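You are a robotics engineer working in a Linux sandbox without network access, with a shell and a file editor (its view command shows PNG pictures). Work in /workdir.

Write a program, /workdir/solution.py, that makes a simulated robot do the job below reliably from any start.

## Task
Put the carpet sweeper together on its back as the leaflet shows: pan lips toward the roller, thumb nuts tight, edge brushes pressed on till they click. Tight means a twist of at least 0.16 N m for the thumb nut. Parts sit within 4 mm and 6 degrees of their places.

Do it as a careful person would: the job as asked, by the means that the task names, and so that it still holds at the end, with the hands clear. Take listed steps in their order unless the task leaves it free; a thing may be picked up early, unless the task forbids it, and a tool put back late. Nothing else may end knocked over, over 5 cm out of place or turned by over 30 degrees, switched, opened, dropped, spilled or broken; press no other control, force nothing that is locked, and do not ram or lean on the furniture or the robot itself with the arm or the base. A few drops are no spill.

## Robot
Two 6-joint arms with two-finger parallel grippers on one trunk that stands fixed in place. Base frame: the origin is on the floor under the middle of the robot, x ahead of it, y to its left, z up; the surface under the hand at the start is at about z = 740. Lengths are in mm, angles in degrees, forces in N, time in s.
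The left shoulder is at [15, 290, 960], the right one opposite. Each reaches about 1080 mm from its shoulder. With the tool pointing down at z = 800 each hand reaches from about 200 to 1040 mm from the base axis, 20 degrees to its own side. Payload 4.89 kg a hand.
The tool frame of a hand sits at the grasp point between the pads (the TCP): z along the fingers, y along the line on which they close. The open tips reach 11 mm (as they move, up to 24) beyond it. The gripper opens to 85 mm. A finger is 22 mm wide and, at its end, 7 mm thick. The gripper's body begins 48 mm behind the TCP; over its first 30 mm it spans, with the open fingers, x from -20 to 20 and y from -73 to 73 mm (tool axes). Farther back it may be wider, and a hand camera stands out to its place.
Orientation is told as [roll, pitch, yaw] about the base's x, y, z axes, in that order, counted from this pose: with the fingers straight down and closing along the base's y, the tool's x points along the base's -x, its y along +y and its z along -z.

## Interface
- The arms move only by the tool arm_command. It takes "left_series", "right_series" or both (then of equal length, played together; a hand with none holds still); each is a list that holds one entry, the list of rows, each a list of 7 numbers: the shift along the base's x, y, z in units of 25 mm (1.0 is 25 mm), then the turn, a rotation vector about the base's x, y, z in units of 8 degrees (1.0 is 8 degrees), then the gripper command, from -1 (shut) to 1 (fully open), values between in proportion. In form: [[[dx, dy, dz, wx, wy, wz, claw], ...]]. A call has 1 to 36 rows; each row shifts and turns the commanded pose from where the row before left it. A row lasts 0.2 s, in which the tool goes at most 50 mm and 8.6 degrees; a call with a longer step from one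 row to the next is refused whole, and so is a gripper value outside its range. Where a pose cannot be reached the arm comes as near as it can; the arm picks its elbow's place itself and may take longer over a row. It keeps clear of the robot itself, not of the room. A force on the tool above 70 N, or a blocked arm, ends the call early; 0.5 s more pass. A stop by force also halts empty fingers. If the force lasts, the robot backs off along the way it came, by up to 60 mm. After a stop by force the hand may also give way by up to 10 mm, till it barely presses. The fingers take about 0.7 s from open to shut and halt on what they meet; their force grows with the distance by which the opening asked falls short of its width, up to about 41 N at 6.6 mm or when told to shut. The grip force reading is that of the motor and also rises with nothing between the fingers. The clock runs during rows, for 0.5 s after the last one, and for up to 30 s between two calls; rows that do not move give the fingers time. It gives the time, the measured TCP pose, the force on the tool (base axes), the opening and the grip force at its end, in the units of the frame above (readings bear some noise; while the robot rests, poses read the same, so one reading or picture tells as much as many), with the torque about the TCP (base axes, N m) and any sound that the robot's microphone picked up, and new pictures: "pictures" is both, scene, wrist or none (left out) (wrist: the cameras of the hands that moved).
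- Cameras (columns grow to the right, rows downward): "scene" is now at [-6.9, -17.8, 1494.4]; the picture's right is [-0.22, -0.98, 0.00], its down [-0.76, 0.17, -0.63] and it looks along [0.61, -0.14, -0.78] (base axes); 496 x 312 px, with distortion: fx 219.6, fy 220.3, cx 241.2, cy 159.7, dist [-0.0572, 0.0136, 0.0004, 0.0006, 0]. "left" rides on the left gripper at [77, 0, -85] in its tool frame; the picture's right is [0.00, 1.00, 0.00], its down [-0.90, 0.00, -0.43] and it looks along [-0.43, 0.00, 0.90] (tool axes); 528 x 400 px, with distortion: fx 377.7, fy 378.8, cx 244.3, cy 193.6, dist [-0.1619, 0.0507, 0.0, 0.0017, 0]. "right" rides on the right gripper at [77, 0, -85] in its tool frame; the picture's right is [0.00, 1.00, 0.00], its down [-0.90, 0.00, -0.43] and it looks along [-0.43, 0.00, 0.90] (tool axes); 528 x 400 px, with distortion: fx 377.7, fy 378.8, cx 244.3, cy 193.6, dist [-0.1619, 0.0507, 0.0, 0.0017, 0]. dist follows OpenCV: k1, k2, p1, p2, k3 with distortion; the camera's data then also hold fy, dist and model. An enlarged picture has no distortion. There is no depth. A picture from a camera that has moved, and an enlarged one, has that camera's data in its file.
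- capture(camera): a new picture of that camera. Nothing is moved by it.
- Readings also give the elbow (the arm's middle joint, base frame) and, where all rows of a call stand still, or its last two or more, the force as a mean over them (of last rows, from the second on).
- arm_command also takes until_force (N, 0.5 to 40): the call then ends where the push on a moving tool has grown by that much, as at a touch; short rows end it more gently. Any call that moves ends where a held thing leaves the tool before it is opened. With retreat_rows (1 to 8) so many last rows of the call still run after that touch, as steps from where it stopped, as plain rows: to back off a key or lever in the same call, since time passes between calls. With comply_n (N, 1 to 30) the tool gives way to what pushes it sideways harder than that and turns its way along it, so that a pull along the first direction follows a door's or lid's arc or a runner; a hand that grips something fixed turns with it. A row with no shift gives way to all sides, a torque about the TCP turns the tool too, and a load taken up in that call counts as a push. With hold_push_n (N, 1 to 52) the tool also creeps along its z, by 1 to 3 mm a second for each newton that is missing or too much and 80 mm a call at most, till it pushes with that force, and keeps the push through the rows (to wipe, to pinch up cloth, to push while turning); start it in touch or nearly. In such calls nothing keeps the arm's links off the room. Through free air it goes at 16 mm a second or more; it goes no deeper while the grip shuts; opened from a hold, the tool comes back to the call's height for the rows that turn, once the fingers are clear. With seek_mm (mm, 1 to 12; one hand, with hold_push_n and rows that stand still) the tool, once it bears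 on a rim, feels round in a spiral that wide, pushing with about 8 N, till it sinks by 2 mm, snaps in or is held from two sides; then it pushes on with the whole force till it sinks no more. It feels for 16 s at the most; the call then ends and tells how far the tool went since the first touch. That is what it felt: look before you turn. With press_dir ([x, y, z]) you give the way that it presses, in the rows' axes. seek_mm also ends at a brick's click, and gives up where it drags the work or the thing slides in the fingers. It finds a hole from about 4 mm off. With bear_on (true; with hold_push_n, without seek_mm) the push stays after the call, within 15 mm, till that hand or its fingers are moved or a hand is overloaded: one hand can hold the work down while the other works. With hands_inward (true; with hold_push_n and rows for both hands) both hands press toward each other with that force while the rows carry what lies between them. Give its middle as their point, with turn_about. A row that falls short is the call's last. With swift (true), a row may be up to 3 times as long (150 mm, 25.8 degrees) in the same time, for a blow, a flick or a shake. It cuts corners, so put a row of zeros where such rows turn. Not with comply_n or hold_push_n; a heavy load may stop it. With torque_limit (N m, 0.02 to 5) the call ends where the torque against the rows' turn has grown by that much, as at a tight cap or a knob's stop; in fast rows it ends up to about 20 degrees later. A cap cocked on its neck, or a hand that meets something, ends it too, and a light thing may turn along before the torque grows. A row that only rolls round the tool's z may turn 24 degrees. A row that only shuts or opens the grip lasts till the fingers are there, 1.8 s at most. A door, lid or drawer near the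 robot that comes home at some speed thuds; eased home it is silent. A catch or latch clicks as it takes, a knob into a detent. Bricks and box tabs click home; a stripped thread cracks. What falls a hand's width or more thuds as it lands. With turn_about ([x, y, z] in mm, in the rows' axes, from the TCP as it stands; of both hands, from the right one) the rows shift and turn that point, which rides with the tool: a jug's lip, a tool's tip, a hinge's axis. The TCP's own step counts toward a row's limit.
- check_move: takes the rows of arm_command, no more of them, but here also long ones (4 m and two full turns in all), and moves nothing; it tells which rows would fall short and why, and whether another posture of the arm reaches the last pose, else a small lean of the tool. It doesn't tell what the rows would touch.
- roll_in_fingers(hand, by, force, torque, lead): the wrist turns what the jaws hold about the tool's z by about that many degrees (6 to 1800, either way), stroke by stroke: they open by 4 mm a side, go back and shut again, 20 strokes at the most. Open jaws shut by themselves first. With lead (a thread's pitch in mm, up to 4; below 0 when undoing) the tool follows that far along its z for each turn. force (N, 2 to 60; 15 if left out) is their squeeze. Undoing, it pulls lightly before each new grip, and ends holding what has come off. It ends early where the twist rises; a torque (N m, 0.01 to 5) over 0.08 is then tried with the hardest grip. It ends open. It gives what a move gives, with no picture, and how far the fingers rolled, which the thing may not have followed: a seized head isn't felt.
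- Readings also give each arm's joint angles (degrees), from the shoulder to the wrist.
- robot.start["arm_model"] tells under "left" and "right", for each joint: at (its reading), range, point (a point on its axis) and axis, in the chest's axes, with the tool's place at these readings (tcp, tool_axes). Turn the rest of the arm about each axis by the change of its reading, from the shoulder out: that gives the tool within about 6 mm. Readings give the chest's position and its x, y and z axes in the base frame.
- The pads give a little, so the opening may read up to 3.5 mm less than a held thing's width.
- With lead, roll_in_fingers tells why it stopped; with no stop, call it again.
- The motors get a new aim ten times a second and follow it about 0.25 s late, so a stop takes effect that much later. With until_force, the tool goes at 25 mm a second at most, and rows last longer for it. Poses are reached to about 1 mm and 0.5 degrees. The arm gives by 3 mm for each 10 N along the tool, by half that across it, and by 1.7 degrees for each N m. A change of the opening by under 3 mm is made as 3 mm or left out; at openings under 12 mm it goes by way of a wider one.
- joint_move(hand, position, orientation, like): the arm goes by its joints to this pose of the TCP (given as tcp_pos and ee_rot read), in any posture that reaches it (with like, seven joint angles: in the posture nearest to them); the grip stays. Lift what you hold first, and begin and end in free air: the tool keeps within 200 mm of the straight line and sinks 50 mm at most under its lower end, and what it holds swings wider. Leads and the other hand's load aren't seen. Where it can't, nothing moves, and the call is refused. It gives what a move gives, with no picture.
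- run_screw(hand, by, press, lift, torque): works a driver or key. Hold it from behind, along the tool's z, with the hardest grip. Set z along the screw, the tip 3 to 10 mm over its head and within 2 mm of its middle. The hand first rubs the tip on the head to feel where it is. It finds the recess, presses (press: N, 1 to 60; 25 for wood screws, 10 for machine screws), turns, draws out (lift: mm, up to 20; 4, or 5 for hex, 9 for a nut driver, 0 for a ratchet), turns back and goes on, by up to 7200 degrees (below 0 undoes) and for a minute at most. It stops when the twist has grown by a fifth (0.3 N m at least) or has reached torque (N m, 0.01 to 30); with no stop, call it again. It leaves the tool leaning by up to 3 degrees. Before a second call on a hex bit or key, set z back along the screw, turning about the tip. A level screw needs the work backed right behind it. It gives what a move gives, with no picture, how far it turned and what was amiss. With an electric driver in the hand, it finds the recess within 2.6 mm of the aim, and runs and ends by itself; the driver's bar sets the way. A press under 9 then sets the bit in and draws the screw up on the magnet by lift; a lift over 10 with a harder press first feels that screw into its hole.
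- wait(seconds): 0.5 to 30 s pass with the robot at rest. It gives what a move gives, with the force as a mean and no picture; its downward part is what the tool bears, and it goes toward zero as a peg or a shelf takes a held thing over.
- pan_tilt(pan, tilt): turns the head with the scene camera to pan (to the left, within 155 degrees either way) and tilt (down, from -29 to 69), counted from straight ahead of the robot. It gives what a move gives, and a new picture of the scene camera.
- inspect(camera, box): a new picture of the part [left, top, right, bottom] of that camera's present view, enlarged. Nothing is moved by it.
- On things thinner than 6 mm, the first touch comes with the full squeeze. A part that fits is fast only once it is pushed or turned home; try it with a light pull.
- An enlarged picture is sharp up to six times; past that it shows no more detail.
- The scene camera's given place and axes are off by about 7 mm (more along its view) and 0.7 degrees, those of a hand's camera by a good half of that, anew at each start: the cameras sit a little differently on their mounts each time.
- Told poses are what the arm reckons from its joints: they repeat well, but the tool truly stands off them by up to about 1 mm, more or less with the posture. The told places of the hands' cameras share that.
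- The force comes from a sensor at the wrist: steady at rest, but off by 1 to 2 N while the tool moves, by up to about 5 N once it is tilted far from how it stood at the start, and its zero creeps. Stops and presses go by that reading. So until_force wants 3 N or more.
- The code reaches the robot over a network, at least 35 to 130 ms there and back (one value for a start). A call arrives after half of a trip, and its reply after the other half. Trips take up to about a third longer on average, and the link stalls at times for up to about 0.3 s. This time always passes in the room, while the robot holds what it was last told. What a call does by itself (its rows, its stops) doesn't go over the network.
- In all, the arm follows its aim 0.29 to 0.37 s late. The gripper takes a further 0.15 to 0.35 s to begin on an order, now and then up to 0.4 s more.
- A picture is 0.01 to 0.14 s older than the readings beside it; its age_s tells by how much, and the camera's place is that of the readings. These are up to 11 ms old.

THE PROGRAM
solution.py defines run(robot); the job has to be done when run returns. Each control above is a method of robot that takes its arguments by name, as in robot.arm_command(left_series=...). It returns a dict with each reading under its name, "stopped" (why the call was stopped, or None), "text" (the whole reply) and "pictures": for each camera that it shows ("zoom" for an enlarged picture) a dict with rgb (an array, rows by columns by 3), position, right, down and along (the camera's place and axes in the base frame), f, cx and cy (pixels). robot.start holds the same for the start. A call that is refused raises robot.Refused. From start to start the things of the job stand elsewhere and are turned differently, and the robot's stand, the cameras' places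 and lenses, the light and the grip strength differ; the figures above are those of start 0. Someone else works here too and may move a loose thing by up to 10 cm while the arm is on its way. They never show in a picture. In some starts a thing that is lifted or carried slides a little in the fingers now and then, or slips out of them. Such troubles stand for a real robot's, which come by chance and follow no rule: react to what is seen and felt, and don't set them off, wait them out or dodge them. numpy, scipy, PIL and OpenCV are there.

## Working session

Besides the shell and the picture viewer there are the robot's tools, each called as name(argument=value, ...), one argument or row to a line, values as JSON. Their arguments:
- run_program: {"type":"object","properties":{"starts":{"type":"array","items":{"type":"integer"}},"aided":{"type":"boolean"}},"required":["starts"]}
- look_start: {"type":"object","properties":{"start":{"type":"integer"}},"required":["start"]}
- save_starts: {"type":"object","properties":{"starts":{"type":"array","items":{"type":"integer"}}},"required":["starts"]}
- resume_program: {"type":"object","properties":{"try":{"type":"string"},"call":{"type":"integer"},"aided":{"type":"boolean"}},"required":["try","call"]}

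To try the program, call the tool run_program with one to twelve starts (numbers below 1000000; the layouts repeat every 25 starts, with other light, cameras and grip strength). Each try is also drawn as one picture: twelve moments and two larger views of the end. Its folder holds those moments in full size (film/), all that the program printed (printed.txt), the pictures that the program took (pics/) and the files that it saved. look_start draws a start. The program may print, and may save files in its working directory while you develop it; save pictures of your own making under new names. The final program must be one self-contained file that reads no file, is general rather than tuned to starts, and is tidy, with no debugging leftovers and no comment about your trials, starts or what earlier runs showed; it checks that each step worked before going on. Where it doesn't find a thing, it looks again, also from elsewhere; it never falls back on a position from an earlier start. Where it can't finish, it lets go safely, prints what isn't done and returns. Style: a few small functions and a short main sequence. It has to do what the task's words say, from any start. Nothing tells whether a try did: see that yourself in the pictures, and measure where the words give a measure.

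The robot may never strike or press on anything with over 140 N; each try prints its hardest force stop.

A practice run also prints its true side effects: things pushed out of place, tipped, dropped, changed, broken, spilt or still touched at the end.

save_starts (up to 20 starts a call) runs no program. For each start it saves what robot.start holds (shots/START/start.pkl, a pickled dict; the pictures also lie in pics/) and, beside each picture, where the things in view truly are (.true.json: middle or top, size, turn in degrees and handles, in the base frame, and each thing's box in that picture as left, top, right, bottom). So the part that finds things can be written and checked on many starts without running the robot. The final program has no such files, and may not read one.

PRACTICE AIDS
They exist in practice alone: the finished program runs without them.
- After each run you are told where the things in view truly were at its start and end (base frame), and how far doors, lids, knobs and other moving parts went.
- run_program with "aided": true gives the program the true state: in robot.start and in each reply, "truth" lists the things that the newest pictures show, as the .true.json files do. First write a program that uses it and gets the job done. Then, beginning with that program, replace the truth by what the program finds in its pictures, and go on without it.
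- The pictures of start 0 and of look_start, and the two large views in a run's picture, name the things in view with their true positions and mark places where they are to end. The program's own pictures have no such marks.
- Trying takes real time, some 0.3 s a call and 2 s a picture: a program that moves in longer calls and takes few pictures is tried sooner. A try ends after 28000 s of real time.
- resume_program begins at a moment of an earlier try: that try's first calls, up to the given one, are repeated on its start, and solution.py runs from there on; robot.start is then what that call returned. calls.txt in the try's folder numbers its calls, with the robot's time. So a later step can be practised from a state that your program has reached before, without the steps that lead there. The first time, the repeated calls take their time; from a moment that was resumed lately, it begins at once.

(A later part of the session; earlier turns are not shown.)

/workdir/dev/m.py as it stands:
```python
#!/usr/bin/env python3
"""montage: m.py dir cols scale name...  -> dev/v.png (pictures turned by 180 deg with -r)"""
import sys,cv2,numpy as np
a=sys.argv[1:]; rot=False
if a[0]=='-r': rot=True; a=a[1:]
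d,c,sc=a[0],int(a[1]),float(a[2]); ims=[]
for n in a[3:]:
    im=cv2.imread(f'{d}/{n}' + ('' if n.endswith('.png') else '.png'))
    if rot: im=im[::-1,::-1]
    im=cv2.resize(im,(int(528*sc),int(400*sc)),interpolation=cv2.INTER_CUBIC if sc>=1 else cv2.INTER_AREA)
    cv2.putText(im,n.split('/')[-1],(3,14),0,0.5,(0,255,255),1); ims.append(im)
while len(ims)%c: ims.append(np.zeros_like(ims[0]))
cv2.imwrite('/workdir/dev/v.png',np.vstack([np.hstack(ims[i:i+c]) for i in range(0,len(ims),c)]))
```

```bash
cd /workdir; python3 - <<'E'
import pickle,glob,numpy as np
np.set_printoptions(precision=2,suppress=True,linewidth=200)
for tag,d,w,e,er,q,j,t in pickle.load(open(sorted(glob.glob('runs/*'))[-1]+'/log.pkl','rb')):
    print(tag,e,er,q if tag!='rand' else d)
E
```

```text
go [-0.3 -1.3  0.3] [0.08 0.06 0.1 ] [519.7 248.7 900.3]
x [-0.55 -0.8   0.1 ] [-0.06  0.08  0.1 ] [519.7 249.2 900.1]
x [-0.8 -0.8  0.2] [-0.06  0.08  0.1 ] [519.7 249.2 900.2]
x [ 0.05 -0.6   0.1 ] [-0.06  0.08  0.1 ] [520.8 249.4 900.1]
x [-0.2 -0.6  0.1] [-0.06  0.08  0.1 ] [520.8 249.4 900.1]
x [-0.45 -0.5   0.1 ] [-0.06  0.08  0.1 ] [520.8 249.5 900.1]
x [-0.7 -0.6  0.1] [-0.06  0.08  0.1 ] [520.8 249.4 900.1]
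x [-0.95 -0.6   0.1 ] [-0.06  0.08  0.1 ] [520.8 249.4 900.1]
x [-0.3 -0.2  0.3] [-0.06  0.08  0.1 ] [521.7 249.8 900.3]
x [-0.55 -0.2   0.3 ] [-0.06  0.08  0.1 ] [521.7 249.8 900.3]
x [-0.8 -0.2  0.3] [-0.06  0.08  0.1 ] [521.7 249.8 900.3]
x [-1.05 -0.2   0.3 ] [-0.06  0.08  0.1 ] [521.7 249.8 900.3]
x [-1.3 -0.2  0.3] [-0.06  0.08  0.1 ] [521.7 249.8 900.3]
x [-0.35 -0.1   0.  ] [-0.06  0.08  0.1 ] [522.9 249.9 900. ]
x [-0.6 -0.1  0. ] [-0.06  0.08  0.1 ] [522.9 249.9 900. ]
-x [-0.35 -0.1   0.  ] [-0.06  0.08  0.1 ] [522.9 249.9 900. ]
-x [-0.1 -0.1  0. ] [-0.06  0.08  0.1 ] [522.9 249.9 900. ]
-x [-1.05 -0.2   0.1 ] [-0.06  0.08  0.1 ] [521.7 249.8 900.1]
-x [-0.8 -0.2  0. ] [-0.06  0.08  0.1 ] [521.7 249.8 900. ]
-x [-0.45 -0.2   0.  ] [-0.06  0.08  0.1 ] [521.8 249.8 900. ]
-x [-0.2 -0.2  0. ] [-0.06  0.08  0.1 ] [521.8 249.8 900. ]
-x [ 0.05 -0.2   0.  ] [-0.06  0.08  0.1 ] [521.8 249.8 900. ]
-x [-0.8 -0.5  0.1] [-0.06  0.08  0.1 ] [520.7 249.5 900.1]
-x [-0.55 -0.5   0.  ] [-0.06  0.08  0.1 ] [520.7 249.5 900. ]
-x [-0.3 -0.5  0.1] [-0.06  0.08  0.1 ] [520.7 249.5 900.1]
z [-0.3 -0.5  0.3] [-0.06  0.08  0.1 ] [520.7 249.5 900. ]
z [-0.3 -0.5  0.6] [-0.06  0.08  0.1 ] [520.7 249.5 900. ]
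z [-0.2 -0.7 -0.1] [-0.06  0.08  0.1 ] [520.8 249.3 899. ]
z [-0.2 -0.7  0.3] [-0.06  0.08  0.1 ] [520.8 249.3 899.1]
z [-0.2 -0.7  0.6] [-0.06  0.08  0.1 ] [520.8 249.3 899.1]
z [-0.2 -0.7 -0.1] [-0.06  0.08  0.1 ] [520.8 249.3 898.1]
z [-0.2 -0.7  0.3] [-0.06  0.08  0.1 ] [520.8 249.3 898.2]
z [-0.2 -0.7  0.6] [-0.06  0.08  0.1 ] [520.8 249.3 898.2]
z [-0.2 -0.7  0.9] [-0.06  0.08  0.1 ] [520.8 249.3 898.2]
z [-0.3 -0.6  0.1] [-0.06  0.08  0.1 ] [520.7 249.4 897.1]
pitch [-0.3 -0.6  0.2] [-0.06 -0.07  0.1 ] [520.7 249.4 897.2]
pitch [-0.3 -0.6  0.2] [-0.06 -0.22  0.1 ] [520.7 249.4 897.2]
pitch [-0.1 -0.6  0.1] [-0.17  0.06  0.1 ] [520.9 249.4 897.1]
pitch [-0.2 -0.6  0.2] [-0.17 -0.09  0.1 ] [520.8 249.4 897.2]
pitch [-0.2 -0.6  0.2] [-0.17 -0.24  0.1 ] [520.8 249.4 897.2]
pitch [-0.2 -0.6  0.2] [-0.17 -0.39  0.1 ] [520.8 249.4 897.2]
pitch [-0.2 -0.6  0.1] [-0.26  0.04  0.1 ] [520.8 249.4 897.1]
pitch [-0.1 -0.6  0.2] [-0.34 -0.18  0.1 ] [520.9 249.4 897.2]
rand [-1.01 -0.44  0.58] [-0.34 -0.18  0.1 ] [ 1.01 -1.06  5.12]
rand [-0.65 -0.36 -0.22] [-0.26 -0.11  0.1 ] [ 0.84 -4.29  2.89]
rand [-0.58  0.07 -0.09] [0.19 0.13 0.09] [10.43  7.58 -5.63]
rand [-0.45 -0.45  0.38] [ 0.18 -0.01  0.09] [-10.12  -4.99   0.33]
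rand [-0.35 -0.1   0.85] [ 0.18 -0.01  0.09] [-18.6   -1.75  -9.97]
rand [-0.1  -0.44 -0.12] [0.25 0.06 0.09] [-5.86 -4.35 -2.53]
rand [-0.89 -0.28  0.11] [0.11 0.07 0.09] [ 3.29  8.34 -1.03]
rand [-0.72 -0.26 -0.1 ] [0.19 0.13 0.09] [10.93 -5.32  2.81]
rand [-0.45 -0.51 -0.15] [0.25 0.06 0.09] [ 7.23  0.75 -5.95]
rand [-0.37  0.15  0.38] [0.25 0.06 0.09] [-7.37 -3.66  1.76]
rand [-0.6  -0.08  0.26] [ 0.18 -0.01  0.09] [-8.08 -1.67 -1.27]
rand [-0.82  0.2   0.51] [0.19 0.13 0.09] [4.33 1.72 2.84]
dn [-0.32  0.2   0.61] [0.25 0.06 0.09] [508.7 241.5 872. ]
up [-0.52  0.1   0.41] [0.25 0.06 0.09] [508.5 241.4 886.8]
dn [-0.22  0.    0.81] [ 0.18 -0.01  0.09] [508.8 241.3 872.2]
up [-0.32 -0.1   0.21] [0.25 0.06 0.09] [508.7 241.2 886.6]
dn [-0.12 -0.2   0.21] [0.25 0.06 0.09] [508.9 241.1 871.6]
up [-0.72  0.    0.61] [0.25 0.06 0.09] [508.3 241.3 887. ]
dn [-0.22  0.2   0.51] [ 0.18 -0.01  0.09] [508.8 241.5 871.9]
up [-0.42  0.1   0.41] [0.19 0.13 0.09] [508.6 241.4 886.8]
dn [-0.12 -0.1   0.51] [ 0.18 -0.01  0.09] [508.9 241.2 871.9]
up [-0.52 -0.1   0.41] [0.25 0.06 0.09] [508.5 241.2 886.8]
dn [-0.22 -0.3   0.61] [0.25 0.06 0.09] [508.8 241.  872. ]
up [-0.52 -0.4  -0.29] [0.25 0.06 0.09] [508.5 240.9 886.1]
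```

```bash
cd /workdir
cat > dev/arm0.py <<'E'
import numpy as np, cv2, pickle, time
from scipy.spatial.transform import Rotation as Rot
R0=np.diag([-1.,1.,-1.])
def eul(e): return Rot.from_euler('xyz',e,degrees=True).as_matrix()
def tip(w): return np.sqrt(57.5**2-(37-(85-w)/2)**2)-33
class Arm:
    def __init__(s,robot,side):
        s.robot,s.side,s.r=robot,side,robot.start; s.w=s.r[side+'_grip_width']; s.sync()
    def get(s,k): return np.array(s.r[f'{s.side}_{k}'],float)
    def sync(s): s.p,s.e=s.get('tcp_pos'),s.get('ee_rot')
    def path(s,pts,step=45,**kw):
        rows=[]
        for p,e in pts:
            p=np.array(p,float); e=s.e if e is None else np.array(e,float)
            n=int(max(1,np.ceil(np.linalg.norm(p-s.p)/step),np.ceil(np.linalg.norm(e-s.e)/8)))
            for i in range(n):
                a,b=s.e+(e-s.e)*i/n,s.e+(e-s.e)*(i+1)/n
                rows.append([float(v) for v in (*(p-s.p)/n/25,*Rot.from_matrix(eul(b)@eul(a).T).as_rotvec(degrees=True)/8,np.clip(s.w/42.5-1,-1,1))])
            s.p,s.e=p,e
        while rows:
            s.r=s.robot.arm_command(**{s.side+'_series':[rows[:36]]},**kw); rows=rows[36:]
            if s.r['stopped']: s.sync(); break
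        return s.r
    def go(s,p,e=None,**kw): return s.path([(p,e)],**kw)
    def exact(s,p,e):
        s.go(p,e)
        for i in range(3):
            d=p-s.get('tcp_pos'); de=np.array(e)-s.get('ee_rot')
            if np.linalg.norm(d[:2])<.3 and abs(de[2])<.15: break
            s.path([(s.p+d+[0,0,3],s.e+de),(s.p+d,s.e+de)])
    def grip(s,w): s.w=w; s.go(s.p); s.log('grip %s'%w)
    def log(s,tag): 
        extra=[l for l in s.r['text'].split('\n') if not l.startswith(('left_','right_','chest','head','t:'))]
        print(tag,'t',s.r['t'],s.get('tcp_pos'),s.get('ee_rot'),'F',s.get('wrist_force'),'T',s.get('wrist_torque'),'w',s.get('grip_width'),s.get('gripper_force'),[e[:260] for e in extra])
    def shot(s,name,box=None):
        r=s.robot.inspect(camera=s.side,box=box) if box else s.robot.capture(camera=s.side)
        pic=r['pictures']['zoom' if box else s.side]; pic['tcp']=s.get('tcp_pos'); pic['rot']=s.get('ee_rot'); pic['w']=s.get('grip_width'); pic['truth']=r.get('truth')
        pickle.dump(pic,open(name+'.pkl','wb')); cv2.imwrite(name+'.png',pic['rgb'][...,::-1])
        return r
O=np.array([589.15,163.07,793.04]); Y=12.37
def W(x,y,z): return O+eul([0,0,Y])@np.array([x,y,z],float)
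def truth(r,name):
    for t in r.get('truth') or []:
        if t['name']==name: print('   ',name,np.round((np.array(t['centre'])-O)@eul([0,0,Y]),1),t['yaw']-Y,t['tilt'])
UP=np.array([0,0,1.])
def pickplace(a,name,src,yaw,width,dst,yaw2,opening,release,f=6):
    """src,dst: finger tip places"""
    e=[0,0,Y+yaw]; e2=[0,0,Y+yaw2]; z=tip(width)*UP
    s,d=W(*src)+z,W(*dst)+z
    a.w=opening
    a.path([([*a.p[:2],900],None),([*s[:2],900],e)]); a.exact(s+45*UP,e); a.shot(name+'_pre')
    a.go(a.p-45*UP,step=5,until_force=8); a.log(name+' down')
    a.grip(0)
    a.go(a.p+60*UP,step=15); a.log('lift'); a.shot(name+'_hand')
    a.path([([*a.p[:2],900],None),([*d[:2],900],e2)]); a.exact(d+50*UP,e2); a.shot(name+'_over'); a.log('over')
    a.go(a.p-54*UP,step=4,until_force=f); a.log('seat want %.1f'%d[2])
    a.grip(release)
    a.go([*a.p[:2],900],step=20); a.log('up'); truth(a.shot(name+'_post'),TR[name[:3]])
TR=dict(pan='dust pan',rol='brush roller',wip='wiper strip',whe='sweeper wheel',cov='axle cover',nut='thumb nut',bru='edge brush')
E
cat dev/arm0.py > solution.py; cat >> solution.py <<'E'
def run(robot):
    L,R=Arm(robot,'left'),Arm(robot,'right')
    L.go([350,560,1000])
    pickplace(R,'pan1',(-15.5,-298.7,-20),-90,56,(61.2,0,-17),-90,80,64)
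    pickplace(R,'pan2',(76.5,-299.4,-20),-90,56,(-61.2,0,-17),90,80,64)
    pickplace(R,'roller',(-106.6,-294.1,-21),-90,30,(0,0,-18),-90,62,30)
    pickplace(R,'wiper',(-186.5,-299.1,-24),-90,3,(95.2,0,-4),-90,25,14)
    R.go([400,-350,1000],[0,0,0])
    for i,(s,d) in enumerate([((72.5,361),(36,-103)),((72.5,261),(-36,-103)),((-12.5,361),(36,103)),((-12.5,261),(-36,103))]):
        pickplace(L,f'wheel{i}',(*s,-3),0,13,(*d,0),0,28,22)
    pickplace(L,'cover0',(-103,311,-38),0,45,(0,-103,0),0,62,52)
    pickplace(L,'cover1',(-183,311,-38),0,45,(0,103,0),0,62,52)
E
```

```text
(no output)
```

run_program(
  starts=[3],
  aided=true,
)

```text
start 3: the program ran to its end; ended at 258 s after 175 calls; force stops 0; side effects: cs roller is still touched; picture: runs/008_start3/film.png
truly, at the start (base frame, mm): dust pan middle [728.0, -113.0, 769.0], turned -78.0 degrees; dust pan middle [638.0, -132.0, 769.0], turned -78.0 degrees; brush roller middle [548.0, -147.0, 780.0], turned -78.0 degrees; sweeper wheel middle [583.0, 531.0, 780.0], turned -78.0 degrees; sweeper wheel middle [604.0, 434.0, 780.0], turned -78.0 degrees; sweeper wheel middle [500.0, 513.0, 780.0], turned -78.0 degrees; sweeper wheel middle [521.0, 415.0, 780.0], turned -78.0 degrees; axle cover middle [422.0, 445.0, 760.0], turned 12.0 degrees; axle cover middle [344.0, 427.0, 760.0], turned 12.0 degrees; wiper strip middle [471.0, -169.0, 767.0], turned -78.0 degrees; thumb nut middle [435.0, 277.0, 755.0], turned -134.0 degrees; thumb nut middle [564.0, 369.0, 755.0], turned -128.0 degrees; thumb nut middle [516.0, 357.0, 755.0], turned 114.0 degrees; thumb nut middle [312.0, 295.0, 751.0], turned -81.0 degrees; edge brush middle [423.0, -48.0, 763.0], turned -16.0 degrees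; edge brush middle [453.0, 158.0, 763.0], turned 101.0 degrees
truly, at the end (base frame, mm): dust pan middle [529.0, 150.0, 773.0], turned 102.0 degrees; dust pan middle [649.0, 176.0, 773.0], turned -78.0 degrees; brush roller middle [399.0, -350.0, 983.0], turned 0.0 degrees; sweeper wheel middle [646.0, 71.0, 783.0], turned -78.0 degrees; sweeper wheel middle [575.0, 55.0, 783.0], turned -78.0 degrees; sweeper wheel middle [603.0, 271.0, 783.0], turned -78.0 degrees; sweeper wheel middle [531.0, 256.0, 783.0], turned -78.0 degrees; axle cover middle [422.0, 453.0, 760.0], turned 12.0 degrees; axle cover middle [345.0, 431.0, 760.0], turned 13.0 degrees; wiper strip middle [470.0, -169.0, 767.0], turned -78.0 degrees; thumb nut middle [435.0, 277.0, 755.0], turned -134.0 degrees; thumb nut middle [564.0, 369.0, 755.0], turned -128.0 degrees; thumb nut middle [516.0, 357.0, 755.0], turned 114.0 degrees; thumb nut middle [312.0, 295.0, 751.0], turned -81.0 degrees; edge brush middle [423.0, -48.0, 763.0], turned -16.0 degrees; edge brush middle [453.0, 159.0, 763.0], turned 101.0 degrees
in row 3 (left hand): the held thing left the tool; the commanded pose is now the measured one']
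over t 219.4 [611.4  62.4 864.5] [ 0.   0.  12.4] F [-0.3 -0.7 -0.1] T [ 0.1  -0.04  0.01] w 0.0 30.6 ["left joints allow a turn about the tool's z of: [200.0, -140.0]"]
seat want 815.0 t 223.8 [611.7  62.5 810.6] [-0.1  0.  12.4] F [ 0.  -0.1  2.2] T [ 0.01 -0.03  0.  ] w 0.0 40.6 ["left joints allow a turn about the tool's z of: [200.0, -140.0]"]
grip 52 t 225.9 [611.4  62.4 811.9] [-0.1  0.  12.4] F [-0.6 -0.7  4.5] T [0.11 0.   0.01] w 52.1 0.0 ["left joints allow a turn about the tool's z of: [200.0, -140.0]"]
up t 227.6 [611.1  62.6 898.5] [-0.1  0.  12.4] F [ 0.4 -0.8 -0.2] T [0.11 0.06 0.01] w 50.8 0.1 ["left joints allow a turn about the tool's z of: [200.0, -140.0]"]
    axle cover [-101.2  319.   -33. ] -0.3699999999999992 0
    axle cover [-182.9  310.3  -33. ] -0.3699999999999992 0
cover1 down t 239.4 [344.2 427.9 781. ] [ 0.   0.1 12.4] F [-0.1 -0.6  4.1] T [ 0.02  0.   -0.01] w 59.2 0.5 ["left joints allow a turn about the tool's z of: [150.0, -190.0]", "stopped in row 9 (left hand): the force on the tool changed by as much as was asked; the commanded pose now lies on the row's line, as far along as the tool got"]
grip 0 t 241.7 [344.3 428.1 785.9] [ 0.1 -0.2 12.4] F [-2.3 -1.3 19.3] T [-0.02  0.05  0.  ] w 0.0 40.1 ["left joints allow a turn about the tool's z of: [150.0, -190.0]"]
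lift t 242.8 [344.3 428.2 817.9] [ 0.  -0.1 12.4] F [-0.2  0.   0. ] T [ 0.01 -0.03  0.  ] w 0.0 38.3 ["left joints allow a turn about the tool's z of: [150.0, -190.0]", 'stopped in row 3 (left hand): the held thing left the tool; the commanded pose is now the measured one']
over t 249.7 [567.4 263.7 864.9] [ 0.   0.4 12.4] F [-0.2 -0.3  0.1] T [ 0.04 -0.02  0.  ] w 0.0 38.8 ["left joints allow a turn about the tool's z of: [190.0, -160.0]"]
seat want 815.0 t 253.3 [567.5 263.8 810.8] [ 0.   0.4 12.4] F [-1.  -0.5  0.8] T [0.12 0.   0.01] w 0.0 40.0 ["left joints allow a turn about the tool's z of: [190.0, -160.0]"]
grip 52 t 255.6 [567.5 263.9 812. ] [ 0.1  0.3 12.4] F [-1.7 -0.5  5.2] T [ 0.04 -0.11  0.  ] w 50.8 0.0 ["left joints allow a turn about the tool's z of: [190.0, -160.0]"]
up t 257.9 [567.2 263.7 899.7] [ 0.1  0.3 12.4] F [-0.4 -1.3  0.3] T [ 0.19 -0.04 -0.01] w 52.5 0.0 ["left joints allow a turn about the tool's z of: [190.0, -160.0]"]
    axle cover [-101.2  319.   -33. ] -0.3699999999999992 0
    axle cover [-181.1  314.   -33. ] 0.6300000000000008 0
```

```bash
cd /workdir; sed -E "s/\"(left|right) joints allow[^\"]*\",? ?//; s/; the commanded pose.*//" runs/008_start3/printed.txt | grep -v -E "^(up|over)" | cut -c1-210 | head -64;  dev/m.py runs/008_start3 4 0.8 pan1_pre pan1_hand pan1_over pan2_over roller_pre roller_hand roller_over roller_post wheel0_pre wheel0_hand wheel0_over cover0_hand
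```

```text
pan1 down t 9.8 [ 638.  -131.9  792.4] [  0.4  -0.3 -77.6] F [-0.1  0.1  0.5] T [-0.04  0.    0.  ] w 80.4 0.1 []
grip 0 t 11.9 [ 637.9 -131.9  792.4] [  0.4  -0.3 -77.6] F [0.1 0.3 0.5] T [-0.04  0.03  0.  ] w 56.1 49.7 []
lift t 13.4 [ 638.  -132.1  852.4] [  0.   -0.3 -77.6] F [ 0.2 -0.2 -0.9] T [ 0.    0.02 -0.03] w 56.1 49.1 []
seat want 796.0 t 24.9 [648.6 176.5 796.7] [  0.1  -0.2 -77.7] F [-0.1 -0.1  0.3] T [ 0.01 -0.03  0.  ] w 56.1 49.5 ["stopped in row 14 (right hand): the force on the tool changed by as much as was asked
grip 64 t 26.4 [649.2 175.6 796.3] [ -0.3   0.2 -77.7] F [ 0.1 -0.1  0.4] T [-0.02  0.02  0.01] w 64.9 0.1 []
    dust pan [  76.5 -299.4  -24. ] -90.37 0
    dust pan [ 61.2  -0.2 -20. ] -90.37 0
pan2 down t 39.9 [ 728.2 -113.3  792.4] [  0.2  -0.3 -77.2] F [-0.1  0.2  0.6] T [-0.05  0.    0.  ] w 80.8 0.0 []
grip 0 t 42.3 [ 728.2 -113.3  792.8] [  0.2  -0.3 -77.2] F [ 0.1 -0.2  0.4] T [0.04 0.02 0.  ] w 56.1 49.4 []
lift t 43.8 [ 728.2 -113.7  852.9] [  0.2  -0.3 -77.2] F [-0.1 -0.2 -0.3] T [ 0.01 -0.03 -0.04] w 56.1 49.5 []
seat want 796.0 t 53.8 [528.5 150.1 832.8] [ 1.000e-01 -1.000e-01  1.024e+02] F [-0.4  2.1  0.1] T [-0.03  0.01  0.04] w 56.1 49.2 ["stopped in row 6 (right hand): the force on the tool changed by as much as wa
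grip 64 t 55.1 [529.6 149.5 832.4] [ 1.000e-01 -1.000e-01  1.024e+02] F [-0.1  0.3  0.2] T [-0.07 -0.01 -0.02] w 64.9 0.0 []
    dust pan [-60.6  -0.1 -20. ] 89.63 0
    dust pan [ 61.2  -0.2 -20. ] -90.37 0
roller down t 69.5 [ 547.5 -147.1  795.7] [  0.    0.2 -77.7] F [-0.1 -0.2  1. ] T [ 0.01 -0.02 -0.01] w 61.5 0.2 []
grip 0 t 71.5 [ 547.4 -147.1  796. ] [  0.    0.2 -77.7] F [-0.2 -0.3  1. ] T [-0.04 -0.02 -0.03] w 50.0 49.6 []
lift t 73.0 [ 547.5 -147.2  855.3] [  0.    0.2 -77.7] F [-0.1  0.  -1.1] T [-0.04 -0.02 -0.01] w 50.0 49.1 []
seat want 798.7 t 81.6 [589.3 163.1 808.4] [  0.    0.2 -77.7] F [-0.6 -0.5  2.3] T [ 0.   -0.03 -0.02] w 49.6 49.5 ["stopped in row 13 (right hand): the force on the tool changed by as much as was asked
grip 30 t 82.5 [589.3 163.  808.4] [  0.    0.2 -77.7] F [0.1 0.1 0.6] T [-0.02  0.02 -0.02] w 49.6 49.3 []
    brush roller [-0.2 -0.  91. ] -90.37 12
wiper down t 90.0 [ 471.3 -169.4  823.5] [  0.4   0.2 -77.7] F [-0.1  0.7  1.4] T [-0.04 -0.01  0.01] w 49.6 49.3 ["stopped in row 6 (right hand): the force on the tool changed by as much as was asked
grip 0 t 91.1 [ 471.4 -169.1  823.9] [ -0.1  -0.2 -77.3] F [0.  0.7 1.7] T [ 0.06  0.04 -0.02] w 49.6 49.5 []
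lift t 92.6 [ 470.7 -169.7  883.1] [ -0.1  -0.3 -77.2] F [-0.2 -0.2 -1.1] T [ 0.01 -0.03 -0.02] w 49.6 49.2 []
seat want 813.4 t 101.7 [682.2 183.4 833.6] [ -0.1   0.2 -77.7] F [-0.2  0.   1.7] T [ 0.02 -0.01  0.01] w 49.6 49.3 ["stopped in row 10 (right hand): the force on the tool changed by as much as was asked
grip 14 t 102.5 [682.2 183.4 833.6] [ -0.1   0.2 -77.7] F [-0.7 -0.5  2.1] T [-0.05 -0.06 -0.02] w 49.6 49.5 []
    wiper strip [-187.5 -298.8  -26. ] -90.37 3
wheel0 down t 117.5 [582.8 531.4 814.6] [-0.3  0.5 12.5] F [-0.8 -0.2  0.4] T [ 0.02 -0.1   0.  ] w 27.5 0.0 []
grip 0 t 119.0 [582.9 531.3 814.6] [ 0.2  0.5 12.5] F [-0.7 -0.4  0.4] T [ 0.07 -0.09  0.01] w 12.0 50.0 []
lift t 120.5 [582.9 531.1 874.6] [ 0.2  0.5 12.5] F [-0.8 -0.1 -0.6] T [ 0.01 -0.1  -0.01] w 12.0 50.0 []
seat want 817.5 t 129.4 [646.6  69.9 817.5] [ 0.   0.1 12.5] F [-0.4 -0.3  0.8] T [ 0.06 -0.03  0.01] w 12.0 49.3 ["stopped in row 14 (left hand): the force on the tool changed by as much as was asked
grip 22 t 130.7 [646.6  69.9 817.5] [ 0.   0.1 12.5] F [-0.5 -0.3  0.1] T [ 0.03 -0.07  0.01] w 21.6 0.0 []
    sweeper wheel [  36.6 -103.3  -10. ] -89.37 11
    sweeper wheel [ 72.5 261.5 -13. ] -90.37 11
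    sweeper wheel [-12.1 360.9 -13. ] -90.37 11
    sweeper wheel [-12.6 260.7 -13. ] -90.37 11
wheel1 down t 140.7 [603.9 433.8 814.2] [ 0.1  0.1 12.5] F [-0.4 -0.8  0.1] T [ 0.12 -0.05  0.  ] w 27.5 0.1 []
grip 0 t 142.2 [603.9 433.8 814.3] [ 0.  -0.4 12.5] F [-0.2 -0.7  0. ] T [ 0.09 -0.03  0.02] w 12.0 49.7 []
lift t 143.7 [604.  433.6 874.2] [ 0.1 -0.4 12.5] F [ 0.1 -0.4  0. ] T [ 0.07  0.02 -0.01] w 12.0 49.7 []
seat want 817.5 t 154.4 [576.1  54.6 817.2] [-0.3 -0.2 12. ] F [ 0.  -0.3  0.5] T [0.02 0.01 0.01] w 12.0 49.4 ["stopped in row 14 (left hand): the force on the tool changed by as much as was asked
grip 22 t 155.7 [576.1  54.6 817.2] [-0.3 -0.2 12. ] F [ 0.3 -0.3 -0.3] T [0.04 0.04 0.01] w 21.6 0.1 []
    sweeper wheel [  36.6 -103.3  -10. ] -89.37 11
    sweeper wheel [ -36.  -102.7  -10. ] -90.37 11
    sweeper wheel [-12.1 360.9 -13. ] -90.37 11
    sweeper wheel [-12.6 260.7 -13. ] -90.37 11
wheel2 down t 168.1 [499.6 512.9 814.2] [-0.1  0.2 12. ] F [-0.4 -0.4 -0.6] T [ 0.05 -0.03  0.  ] w 27.5 0.0 []
grip 0 t 169.6 [499.6 512.9 814.3] [-0.1  0.2 12. ] F [ 0.2 -0.1 -0.4] T [0.03 0.03 0.  ] w 12.0 49.8 []
lift t 171.1 [499.5 513.  874.3] [-0.1  0.2 12. ] F [-0.7  0.5 -0.8] T [-0.08 -0.1  -0.01] w 12.0 49.7 []
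seat want 817.5 t 179.2 [602.6 271.2 817.3] [ 0.   0.2 12.5] F [-1.  -0.8  0.3] T [ 0.12 -0.15  0.  ] w 12.0 49.9 ["stopped in row 14 (left hand): the force on the tool changed by as much as was asked
grip 22 t 180.4 [602.6 271.2 817.3] [ 0.   0.2 12.5] F [-1.1 -0.5  0. ] T [ 0.07 -0.15  0.  ] w 21.6 0.0 []
    sweeper wheel [  36.6 -103.3  -10. ] -89.37 11
    sweeper wheel [ -36.  -102.7  -10. ] -90.37 11
    sweeper wheel [ 35.7 102.7 -10. ] -89.37 11
    sweeper wheel [-12.6 260.7 -13. ] -90.37 11
wheel3 down t 191.2 [521.2 414.7 813.9] [ 0.2  0.  12.4] F [ 0.  -0.1  0.4] T [0.02 0.01 0.  ] w 27.5 0.1 []
grip 0 t 192.7 [521.2 414.7 813.8] [ 0.2  0.  12.4] F [0.2 0.1 0.2] T [-0.01  0.02  0.01] w 12.0 49.4 []
lift t 194.2 [521.  414.6 874.2] [ 0.2  0.  12.4] F [ 0.3  0.  -0.6] T [0.01 0.05 0.  ] w 12.0 50.0 []
seat want 817.5 t 202.5 [532.  255.8 816.6] [ 0.2  0.  12.4] F [-0.8 -0.4  0. ] T [ 0.06 -0.12  0.01] w 12.0 49.7 ["stopped in row 14 (left hand): the force on the tool changed by as much as was asked
grip 22 t 203.6 [532.  255.7 816.6] [ 0.2  0.  12.4] F [-0.8 -0.5 -0.1] T [ 0.08 -0.11  0.  ] w 21.6 0.1 []
    sweeper wheel [  36.6 -103.3  -10. ] -89.37 11
    sweeper wheel [ -36.  -102.7  -10. ] -90.37 11
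    sweeper wheel [ 36.6 102.5 -10. ] -89.37 11
    sweeper wheel [-35.9 103.  -10. ] -89.37 11
cover0 down t 211.8 [422.3 445.2 780.6] [ 0.1 -0.2 12.4] F [-0.2  0.7  1.4] T [-0.12 -0.08  0.01] w 61.5 0.6 ["stopped in row 9 (left hand): the force on the tool changed by as much as was asked
grip 0 t 214.1 [422.5 444.9 785.7] [ 0.  -0.1 12.4] F [-2.7 -1.4 16.7] T [ 0.03  0.02 -0.01] w 0.0 40.0 []
```

View /workdir/dev/v.png

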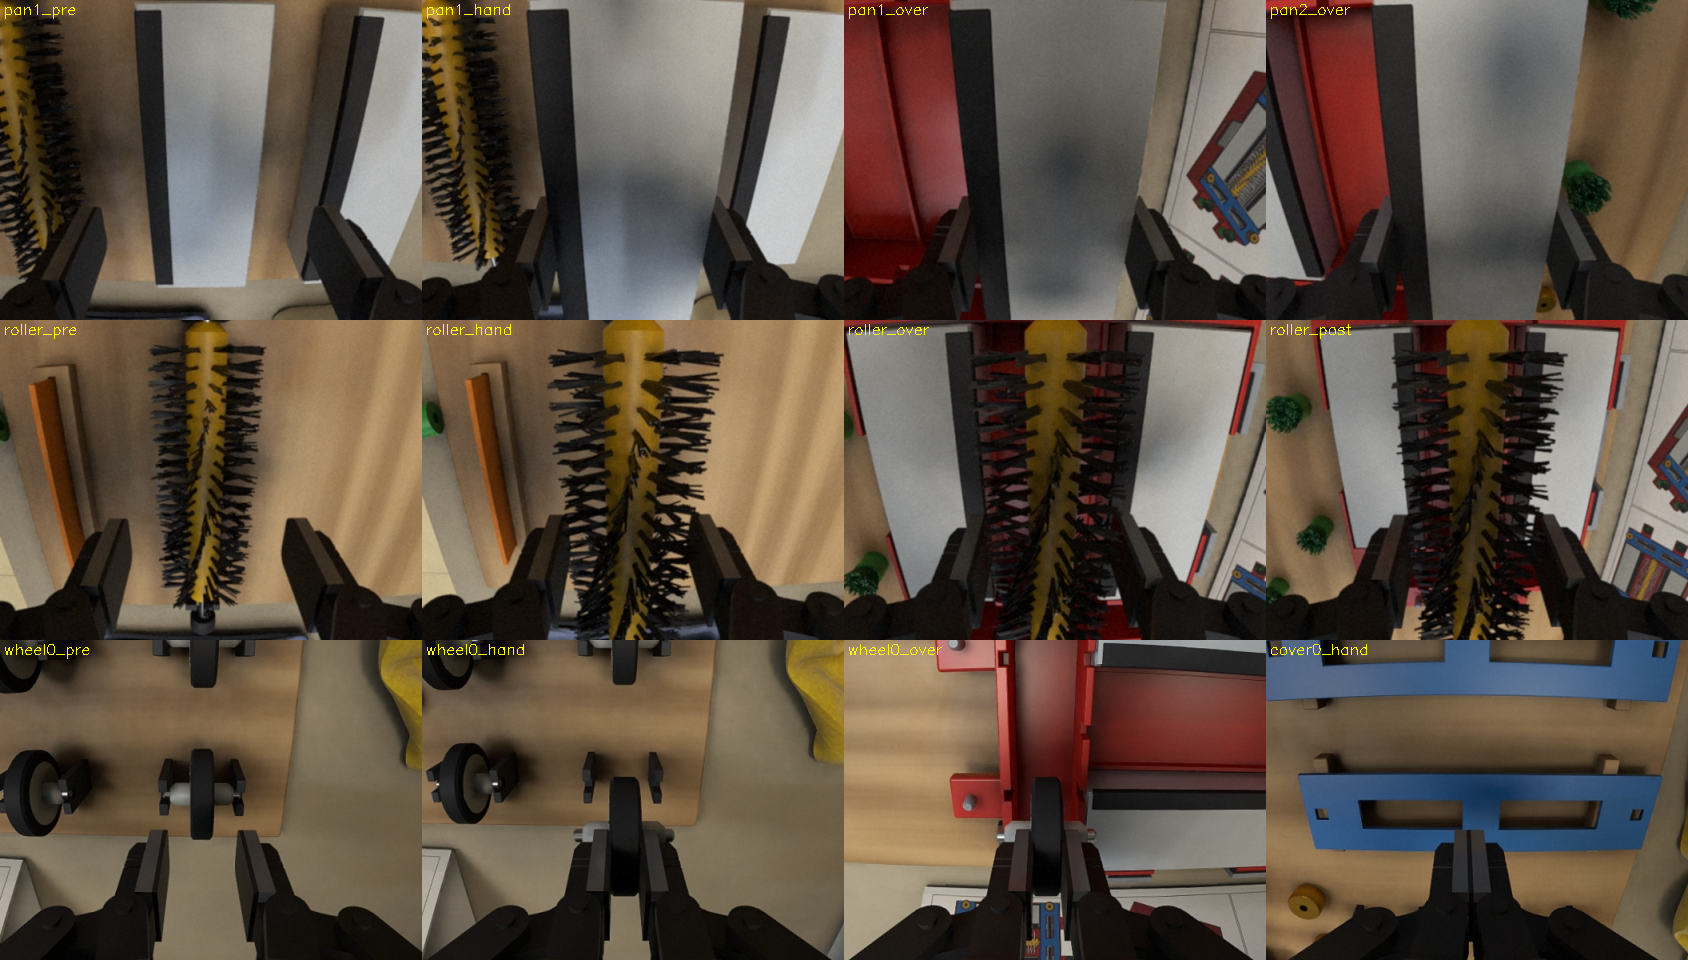

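```bash
cd /workdir
sed -i "s/if not l.startswith(('left_','right_','chest','head','t:'))/if not l.startswith(('left_','right_','chest','head','t:','left joints','right joints'))/; s/e\[:260\] for e in extra/e.split('; the commanded pose')[0].replace('the force on the tool changed by as much as was asked','touch')[:400] for e in extra/" dev/arm0.py
sed -i "s/^R0=/np.set_printoptions(suppress=True)\nR0=/" dev/arm0.py
cat dev/arm0.py > solution.py; cat >> solution.py <<'E'
def run(robot):
    L,R=Arm(robot,'left'),Arm(robot,'right')
    L.go([350,560,1000])
    pickplace(R,'pan1',(-15.5,-298.7,-20),-90,56,(61.2,0,-17),-90,80,64)
    pickplace(R,'pan2',(76.5,-299.4,-20),-90,56,(-60.6,0,-17),90,80,64)
    pickplace(R,'roller',(-106.6,-294.1,-21),-90,50,(0,0,-4),-90,66,55)
    pickplace(R,'wiper',(-186.5,-299.1,-22),-90,3,(95.2,0,-4),-90,25,14)
    R.go([400,-350,1000],[0,0,0])
    for i,(s,d) in enumerate([((72.5,361),(36,-103)),((72.5,261),(-36,-103)),((-12.5,361),(36,103)),((-12.5,261),(-36,103))]):
        pickplace(L,f'wheel{i}',(*s,-3),0,13,(*d,0),0,28,22)
    pickplace(L,'cover0',(-103,311,-38),90,45,(0,-103,0),0,60,52)
    pickplace(L,'cover1',(-183,311,-38),90,45,(0,103,0),0,60,52)
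    a=L; e=[0,0,Y]
    for i,(src,dst) in enumerate([([435,277],(-84,103)),([564,369],(84,103))]):
        s=np.array([*src,751.5+tip(23)]); a.w=40
        a.path([([*a.p[:2],900],None),([*s[:2],900],e)]); a.exact(s+45*UP,e); a.shot(f'nut{i}_pre')
        a.go(a.p-45*UP,step=5,until_force=8); a.grip(0); a.go(a.p+60*UP,step=15); a.shot(f'nut{i}_hand',[164,200,324,320])
        d=W(*dst,12.3+2.5+tip(23))
        a.path([([*a.p[:2],900],None),([*d[:2],900],e)]); a.exact(d+12*UP,e); a.shot(f'nut{i}_over',[164,200,324,320])
        a.go(a.p-22*UP,step=3,until_force=4); a.log('nut touch want %.1f'%d[2])
        for k in range(5):
            a.r=robot.roll_in_fingers(hand='left',by=1800,force=15,torque=.25,lead=.8); a.sync(); a.log('roll'); print(list(a.r.keys())[20:])
            truth(a.shot(f'nut{i}_roll{k}',[164,200,324,320]),'thumb nut')
            if 'twist' in a.r['text'] or 'torque' in str(a.r['stopped']): break
        a.w=40; a.go(a.p+60*UP)
E
```

```text
(no output)
```

run_program(
  starts=[3],
  aided=true,
)

```text
start 3: the program ran to its end; ended at 622 s after 217 calls; force stops 0; side effects: none; picture: runs/009_start3/film.png
truly, at the start (base frame, mm): dust pan middle [728.0, -113.0, 769.0], turned -78.0 degrees; dust pan middle [638.0, -132.0, 769.0], turned -78.0 degrees; brush roller middle [548.0, -147.0, 780.0], turned -78.0 degrees; sweeper wheel middle [583.0, 531.0, 780.0], turned -78.0 degrees; sweeper wheel middle [604.0, 434.0, 780.0], turned -78.0 degrees; sweeper wheel middle [500.0, 513.0, 780.0], turned -78.0 degrees; sweeper wheel middle [521.0, 415.0, 780.0], turned -78.0 degrees; axle cover middle [422.0, 445.0, 760.0], turned 12.0 degrees; axle cover middle [344.0, 427.0, 760.0], turned 12.0 degrees; wiper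 strip middle [471.0, -169.0, 767.0], turned -78.0 degrees; thumb nut middle [435.0, 277.0, 755.0], turned -134.0 degrees; thumb nut middle [564.0, 369.0, 755.0], turned -128.0 degrees; thumb nut middle [516.0, 357.0, 755.0], turned 114.0 degrees; thumb nut middle [312.0, 295.0, 751.0], turned -81.0 degrees; edge brush middle [423.0, -48.0, 763.0], turned -16.0 degrees; edge brush middle [453.0, 158.0, 763.0], turned 101.0 degrees
truly, at the end (base frame, mm): dust pan middle [530.0, 150.0, 773.0], turned 102.0 degrees; dust pan middle [648.0, 176.0, 773.0], turned -77.0 degrees; brush roller middle [589.0, 163.0, 783.0], turned -78.0 degrees; sweeper wheel middle [647.0, 71.0, 783.0], turned -78.0 degrees; sweeper wheel middle [576.0, 55.0, 783.0], turned -78.0 degrees; sweeper wheel middle [602.0, 272.0, 783.0], turned -77.0 degrees; sweeper wheel middle [532.0, 256.0, 783.0], turned -78.0 degrees; axle cover middle [611.0, 63.0, 794.0], turned -78.0 degrees; axle cover middle [566.0, 264.0, 794.0], turned -78.0 degrees; wiper strip middle [682.0, 184.0, 791.0], turned -78.0 degrees; thumb nut middle [485.0, 246.0, 802.0], turned -160.0 degrees; thumb nut middle [649.0, 283.0, 802.0], turned 56.0 degrees; thumb nut middle [516.0, 357.0, 755.0], turned 114.0 degrees; thumb nut middle [312.0, 295.0, 751.0], turned -81.0 degrees; edge brush middle [423.0, -48.0, 763.0], turned -16.0 degrees; edge brush middle [453.0, 158.0, 763.0], turned 101.0 degrees
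0.01] w 32.3 0.0 ['fingers rolled: 900.0', 'strokes: 6']
['right_elbow', 'chest position', 'chest axes', 'head pan, tilt', 'fingers rolled', 'strokes', 'truth', 'pictures']
    thumb nut [-84.  103.3   9. ] 32.63 0
    thumb nut [ 19.5 206.5 -38. ] -140.37 0
    thumb nut [-29.9 205.1 -38. ] 101.63 0
    thumb nut [-242.5  188.2  -42. ] -93.37 90
roll t 441.6 [485.4 246.1 824.2] [ 0.8  0.3 -1.3] F [-1.1  0.1 -0.1] T [-0.01 -0.15  0.  ] w 32.3 0.1 ['fingers rolled: 182.0', 'strokes: 4', 'stopped: the twist at the wrist rose to the torque asked for']
['right_elbow', 'chest position', 'chest axes', 'head pan, tilt', 'fingers rolled', 'strokes', 'truth', 'pictures']
    thumb nut [-84.  103.3   9. ] -173.37 0
    thumb nut [ 19.5 206.5 -38. ] -140.37 0
    thumb nut [-29.9 205.1 -38. ] 101.63 0
    thumb nut [-242.5  188.2  -42. ] -93.37 90
grip 0 t 449.8 [563.9 369.2 776. ] [ 0.1 -0.1 12.5] F [-0.5  0.5  0.6] T [-0.01 -0.08  0.01] w 22.9 49.5 []
nut touch want 832.0 t 457.7 [649.7 281.8 831. ] [ 0.  -0.1 12.5] F [-0.8 -0.2  0.3] T [ 0.05 -0.11  0.  ] w 22.9 50.0 ['stopped in row 7 (left hand): touch']
roll t 520.9 [649.7 282.1 829.6] [  -0.5    0.3 -148. ] F [-0.8 -0.7  0.6] T [ 0.12 -0.1   0.  ] w 34.4 0.1 ['fingers rolled: 1060.0', 'strokes: 7']
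['right_elbow', 'chest position', 'chest axes', 'head pan, tilt', 'fingers rolled', 'strokes', 'truth', 'pictures']
    thumb nut [-84.  103.3   9. ] -173.37 0
    thumb nut [ 83.9 103.3  12. ] -125.37 0
    thumb nut [-29.9 205.1 -38. ] 101.63 0
    thumb nut [-242.5  188.2  -42. ] -93.37 90
roll t 582.5 [649.  282.4 828.1] [   0.     0.8 -148.1] F [-0.3 -0.7  0.3] T [ 0.11 -0.05  0.  ] w 34.0 0.1 ['fingers rolled: 900.0', 'strokes: 6']
['right_elbow', 'chest position', 'chest axes', 'head pan, tilt', 'fingers rolled', 'strokes', 'truth', 'pictures']
    thumb nut [-84.  103.3   9. ] -172.37 0
    thumb nut [ 84.2 104.3  10. ] 42.63 0
    thumb nut [-29.9 205.1 -38. ] 101.63 0
    thumb nut [-242.5  188.2  -42. ] -93.37 90
roll t 619.7 [648.7 282.1 827.8] [  0.7   0.7 -99.5] F [-0.4 -0.8  1.1] T [ 0.12 -0.06  0.  ] w 32.3 0.0 ['fingers rolled: 320.0', 'strokes: 4', 'stopped: the twist at the wrist rose to the torque asked for']
['right_elbow', 'chest position', 'chest axes', 'head pan, tilt', 'fingers rolled', 'strokes', 'truth', 'pictures']
    thumb nut [-84.  103.3   9. ] -172.37 0
    thumb nut [ 84.2 104.3   9. ] 43.63 0
    thumb nut [-29.9 205.1 -38. ] 101.63 0
    thumb nut [-242.5  188.2  -42. ] -93.37 90
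```

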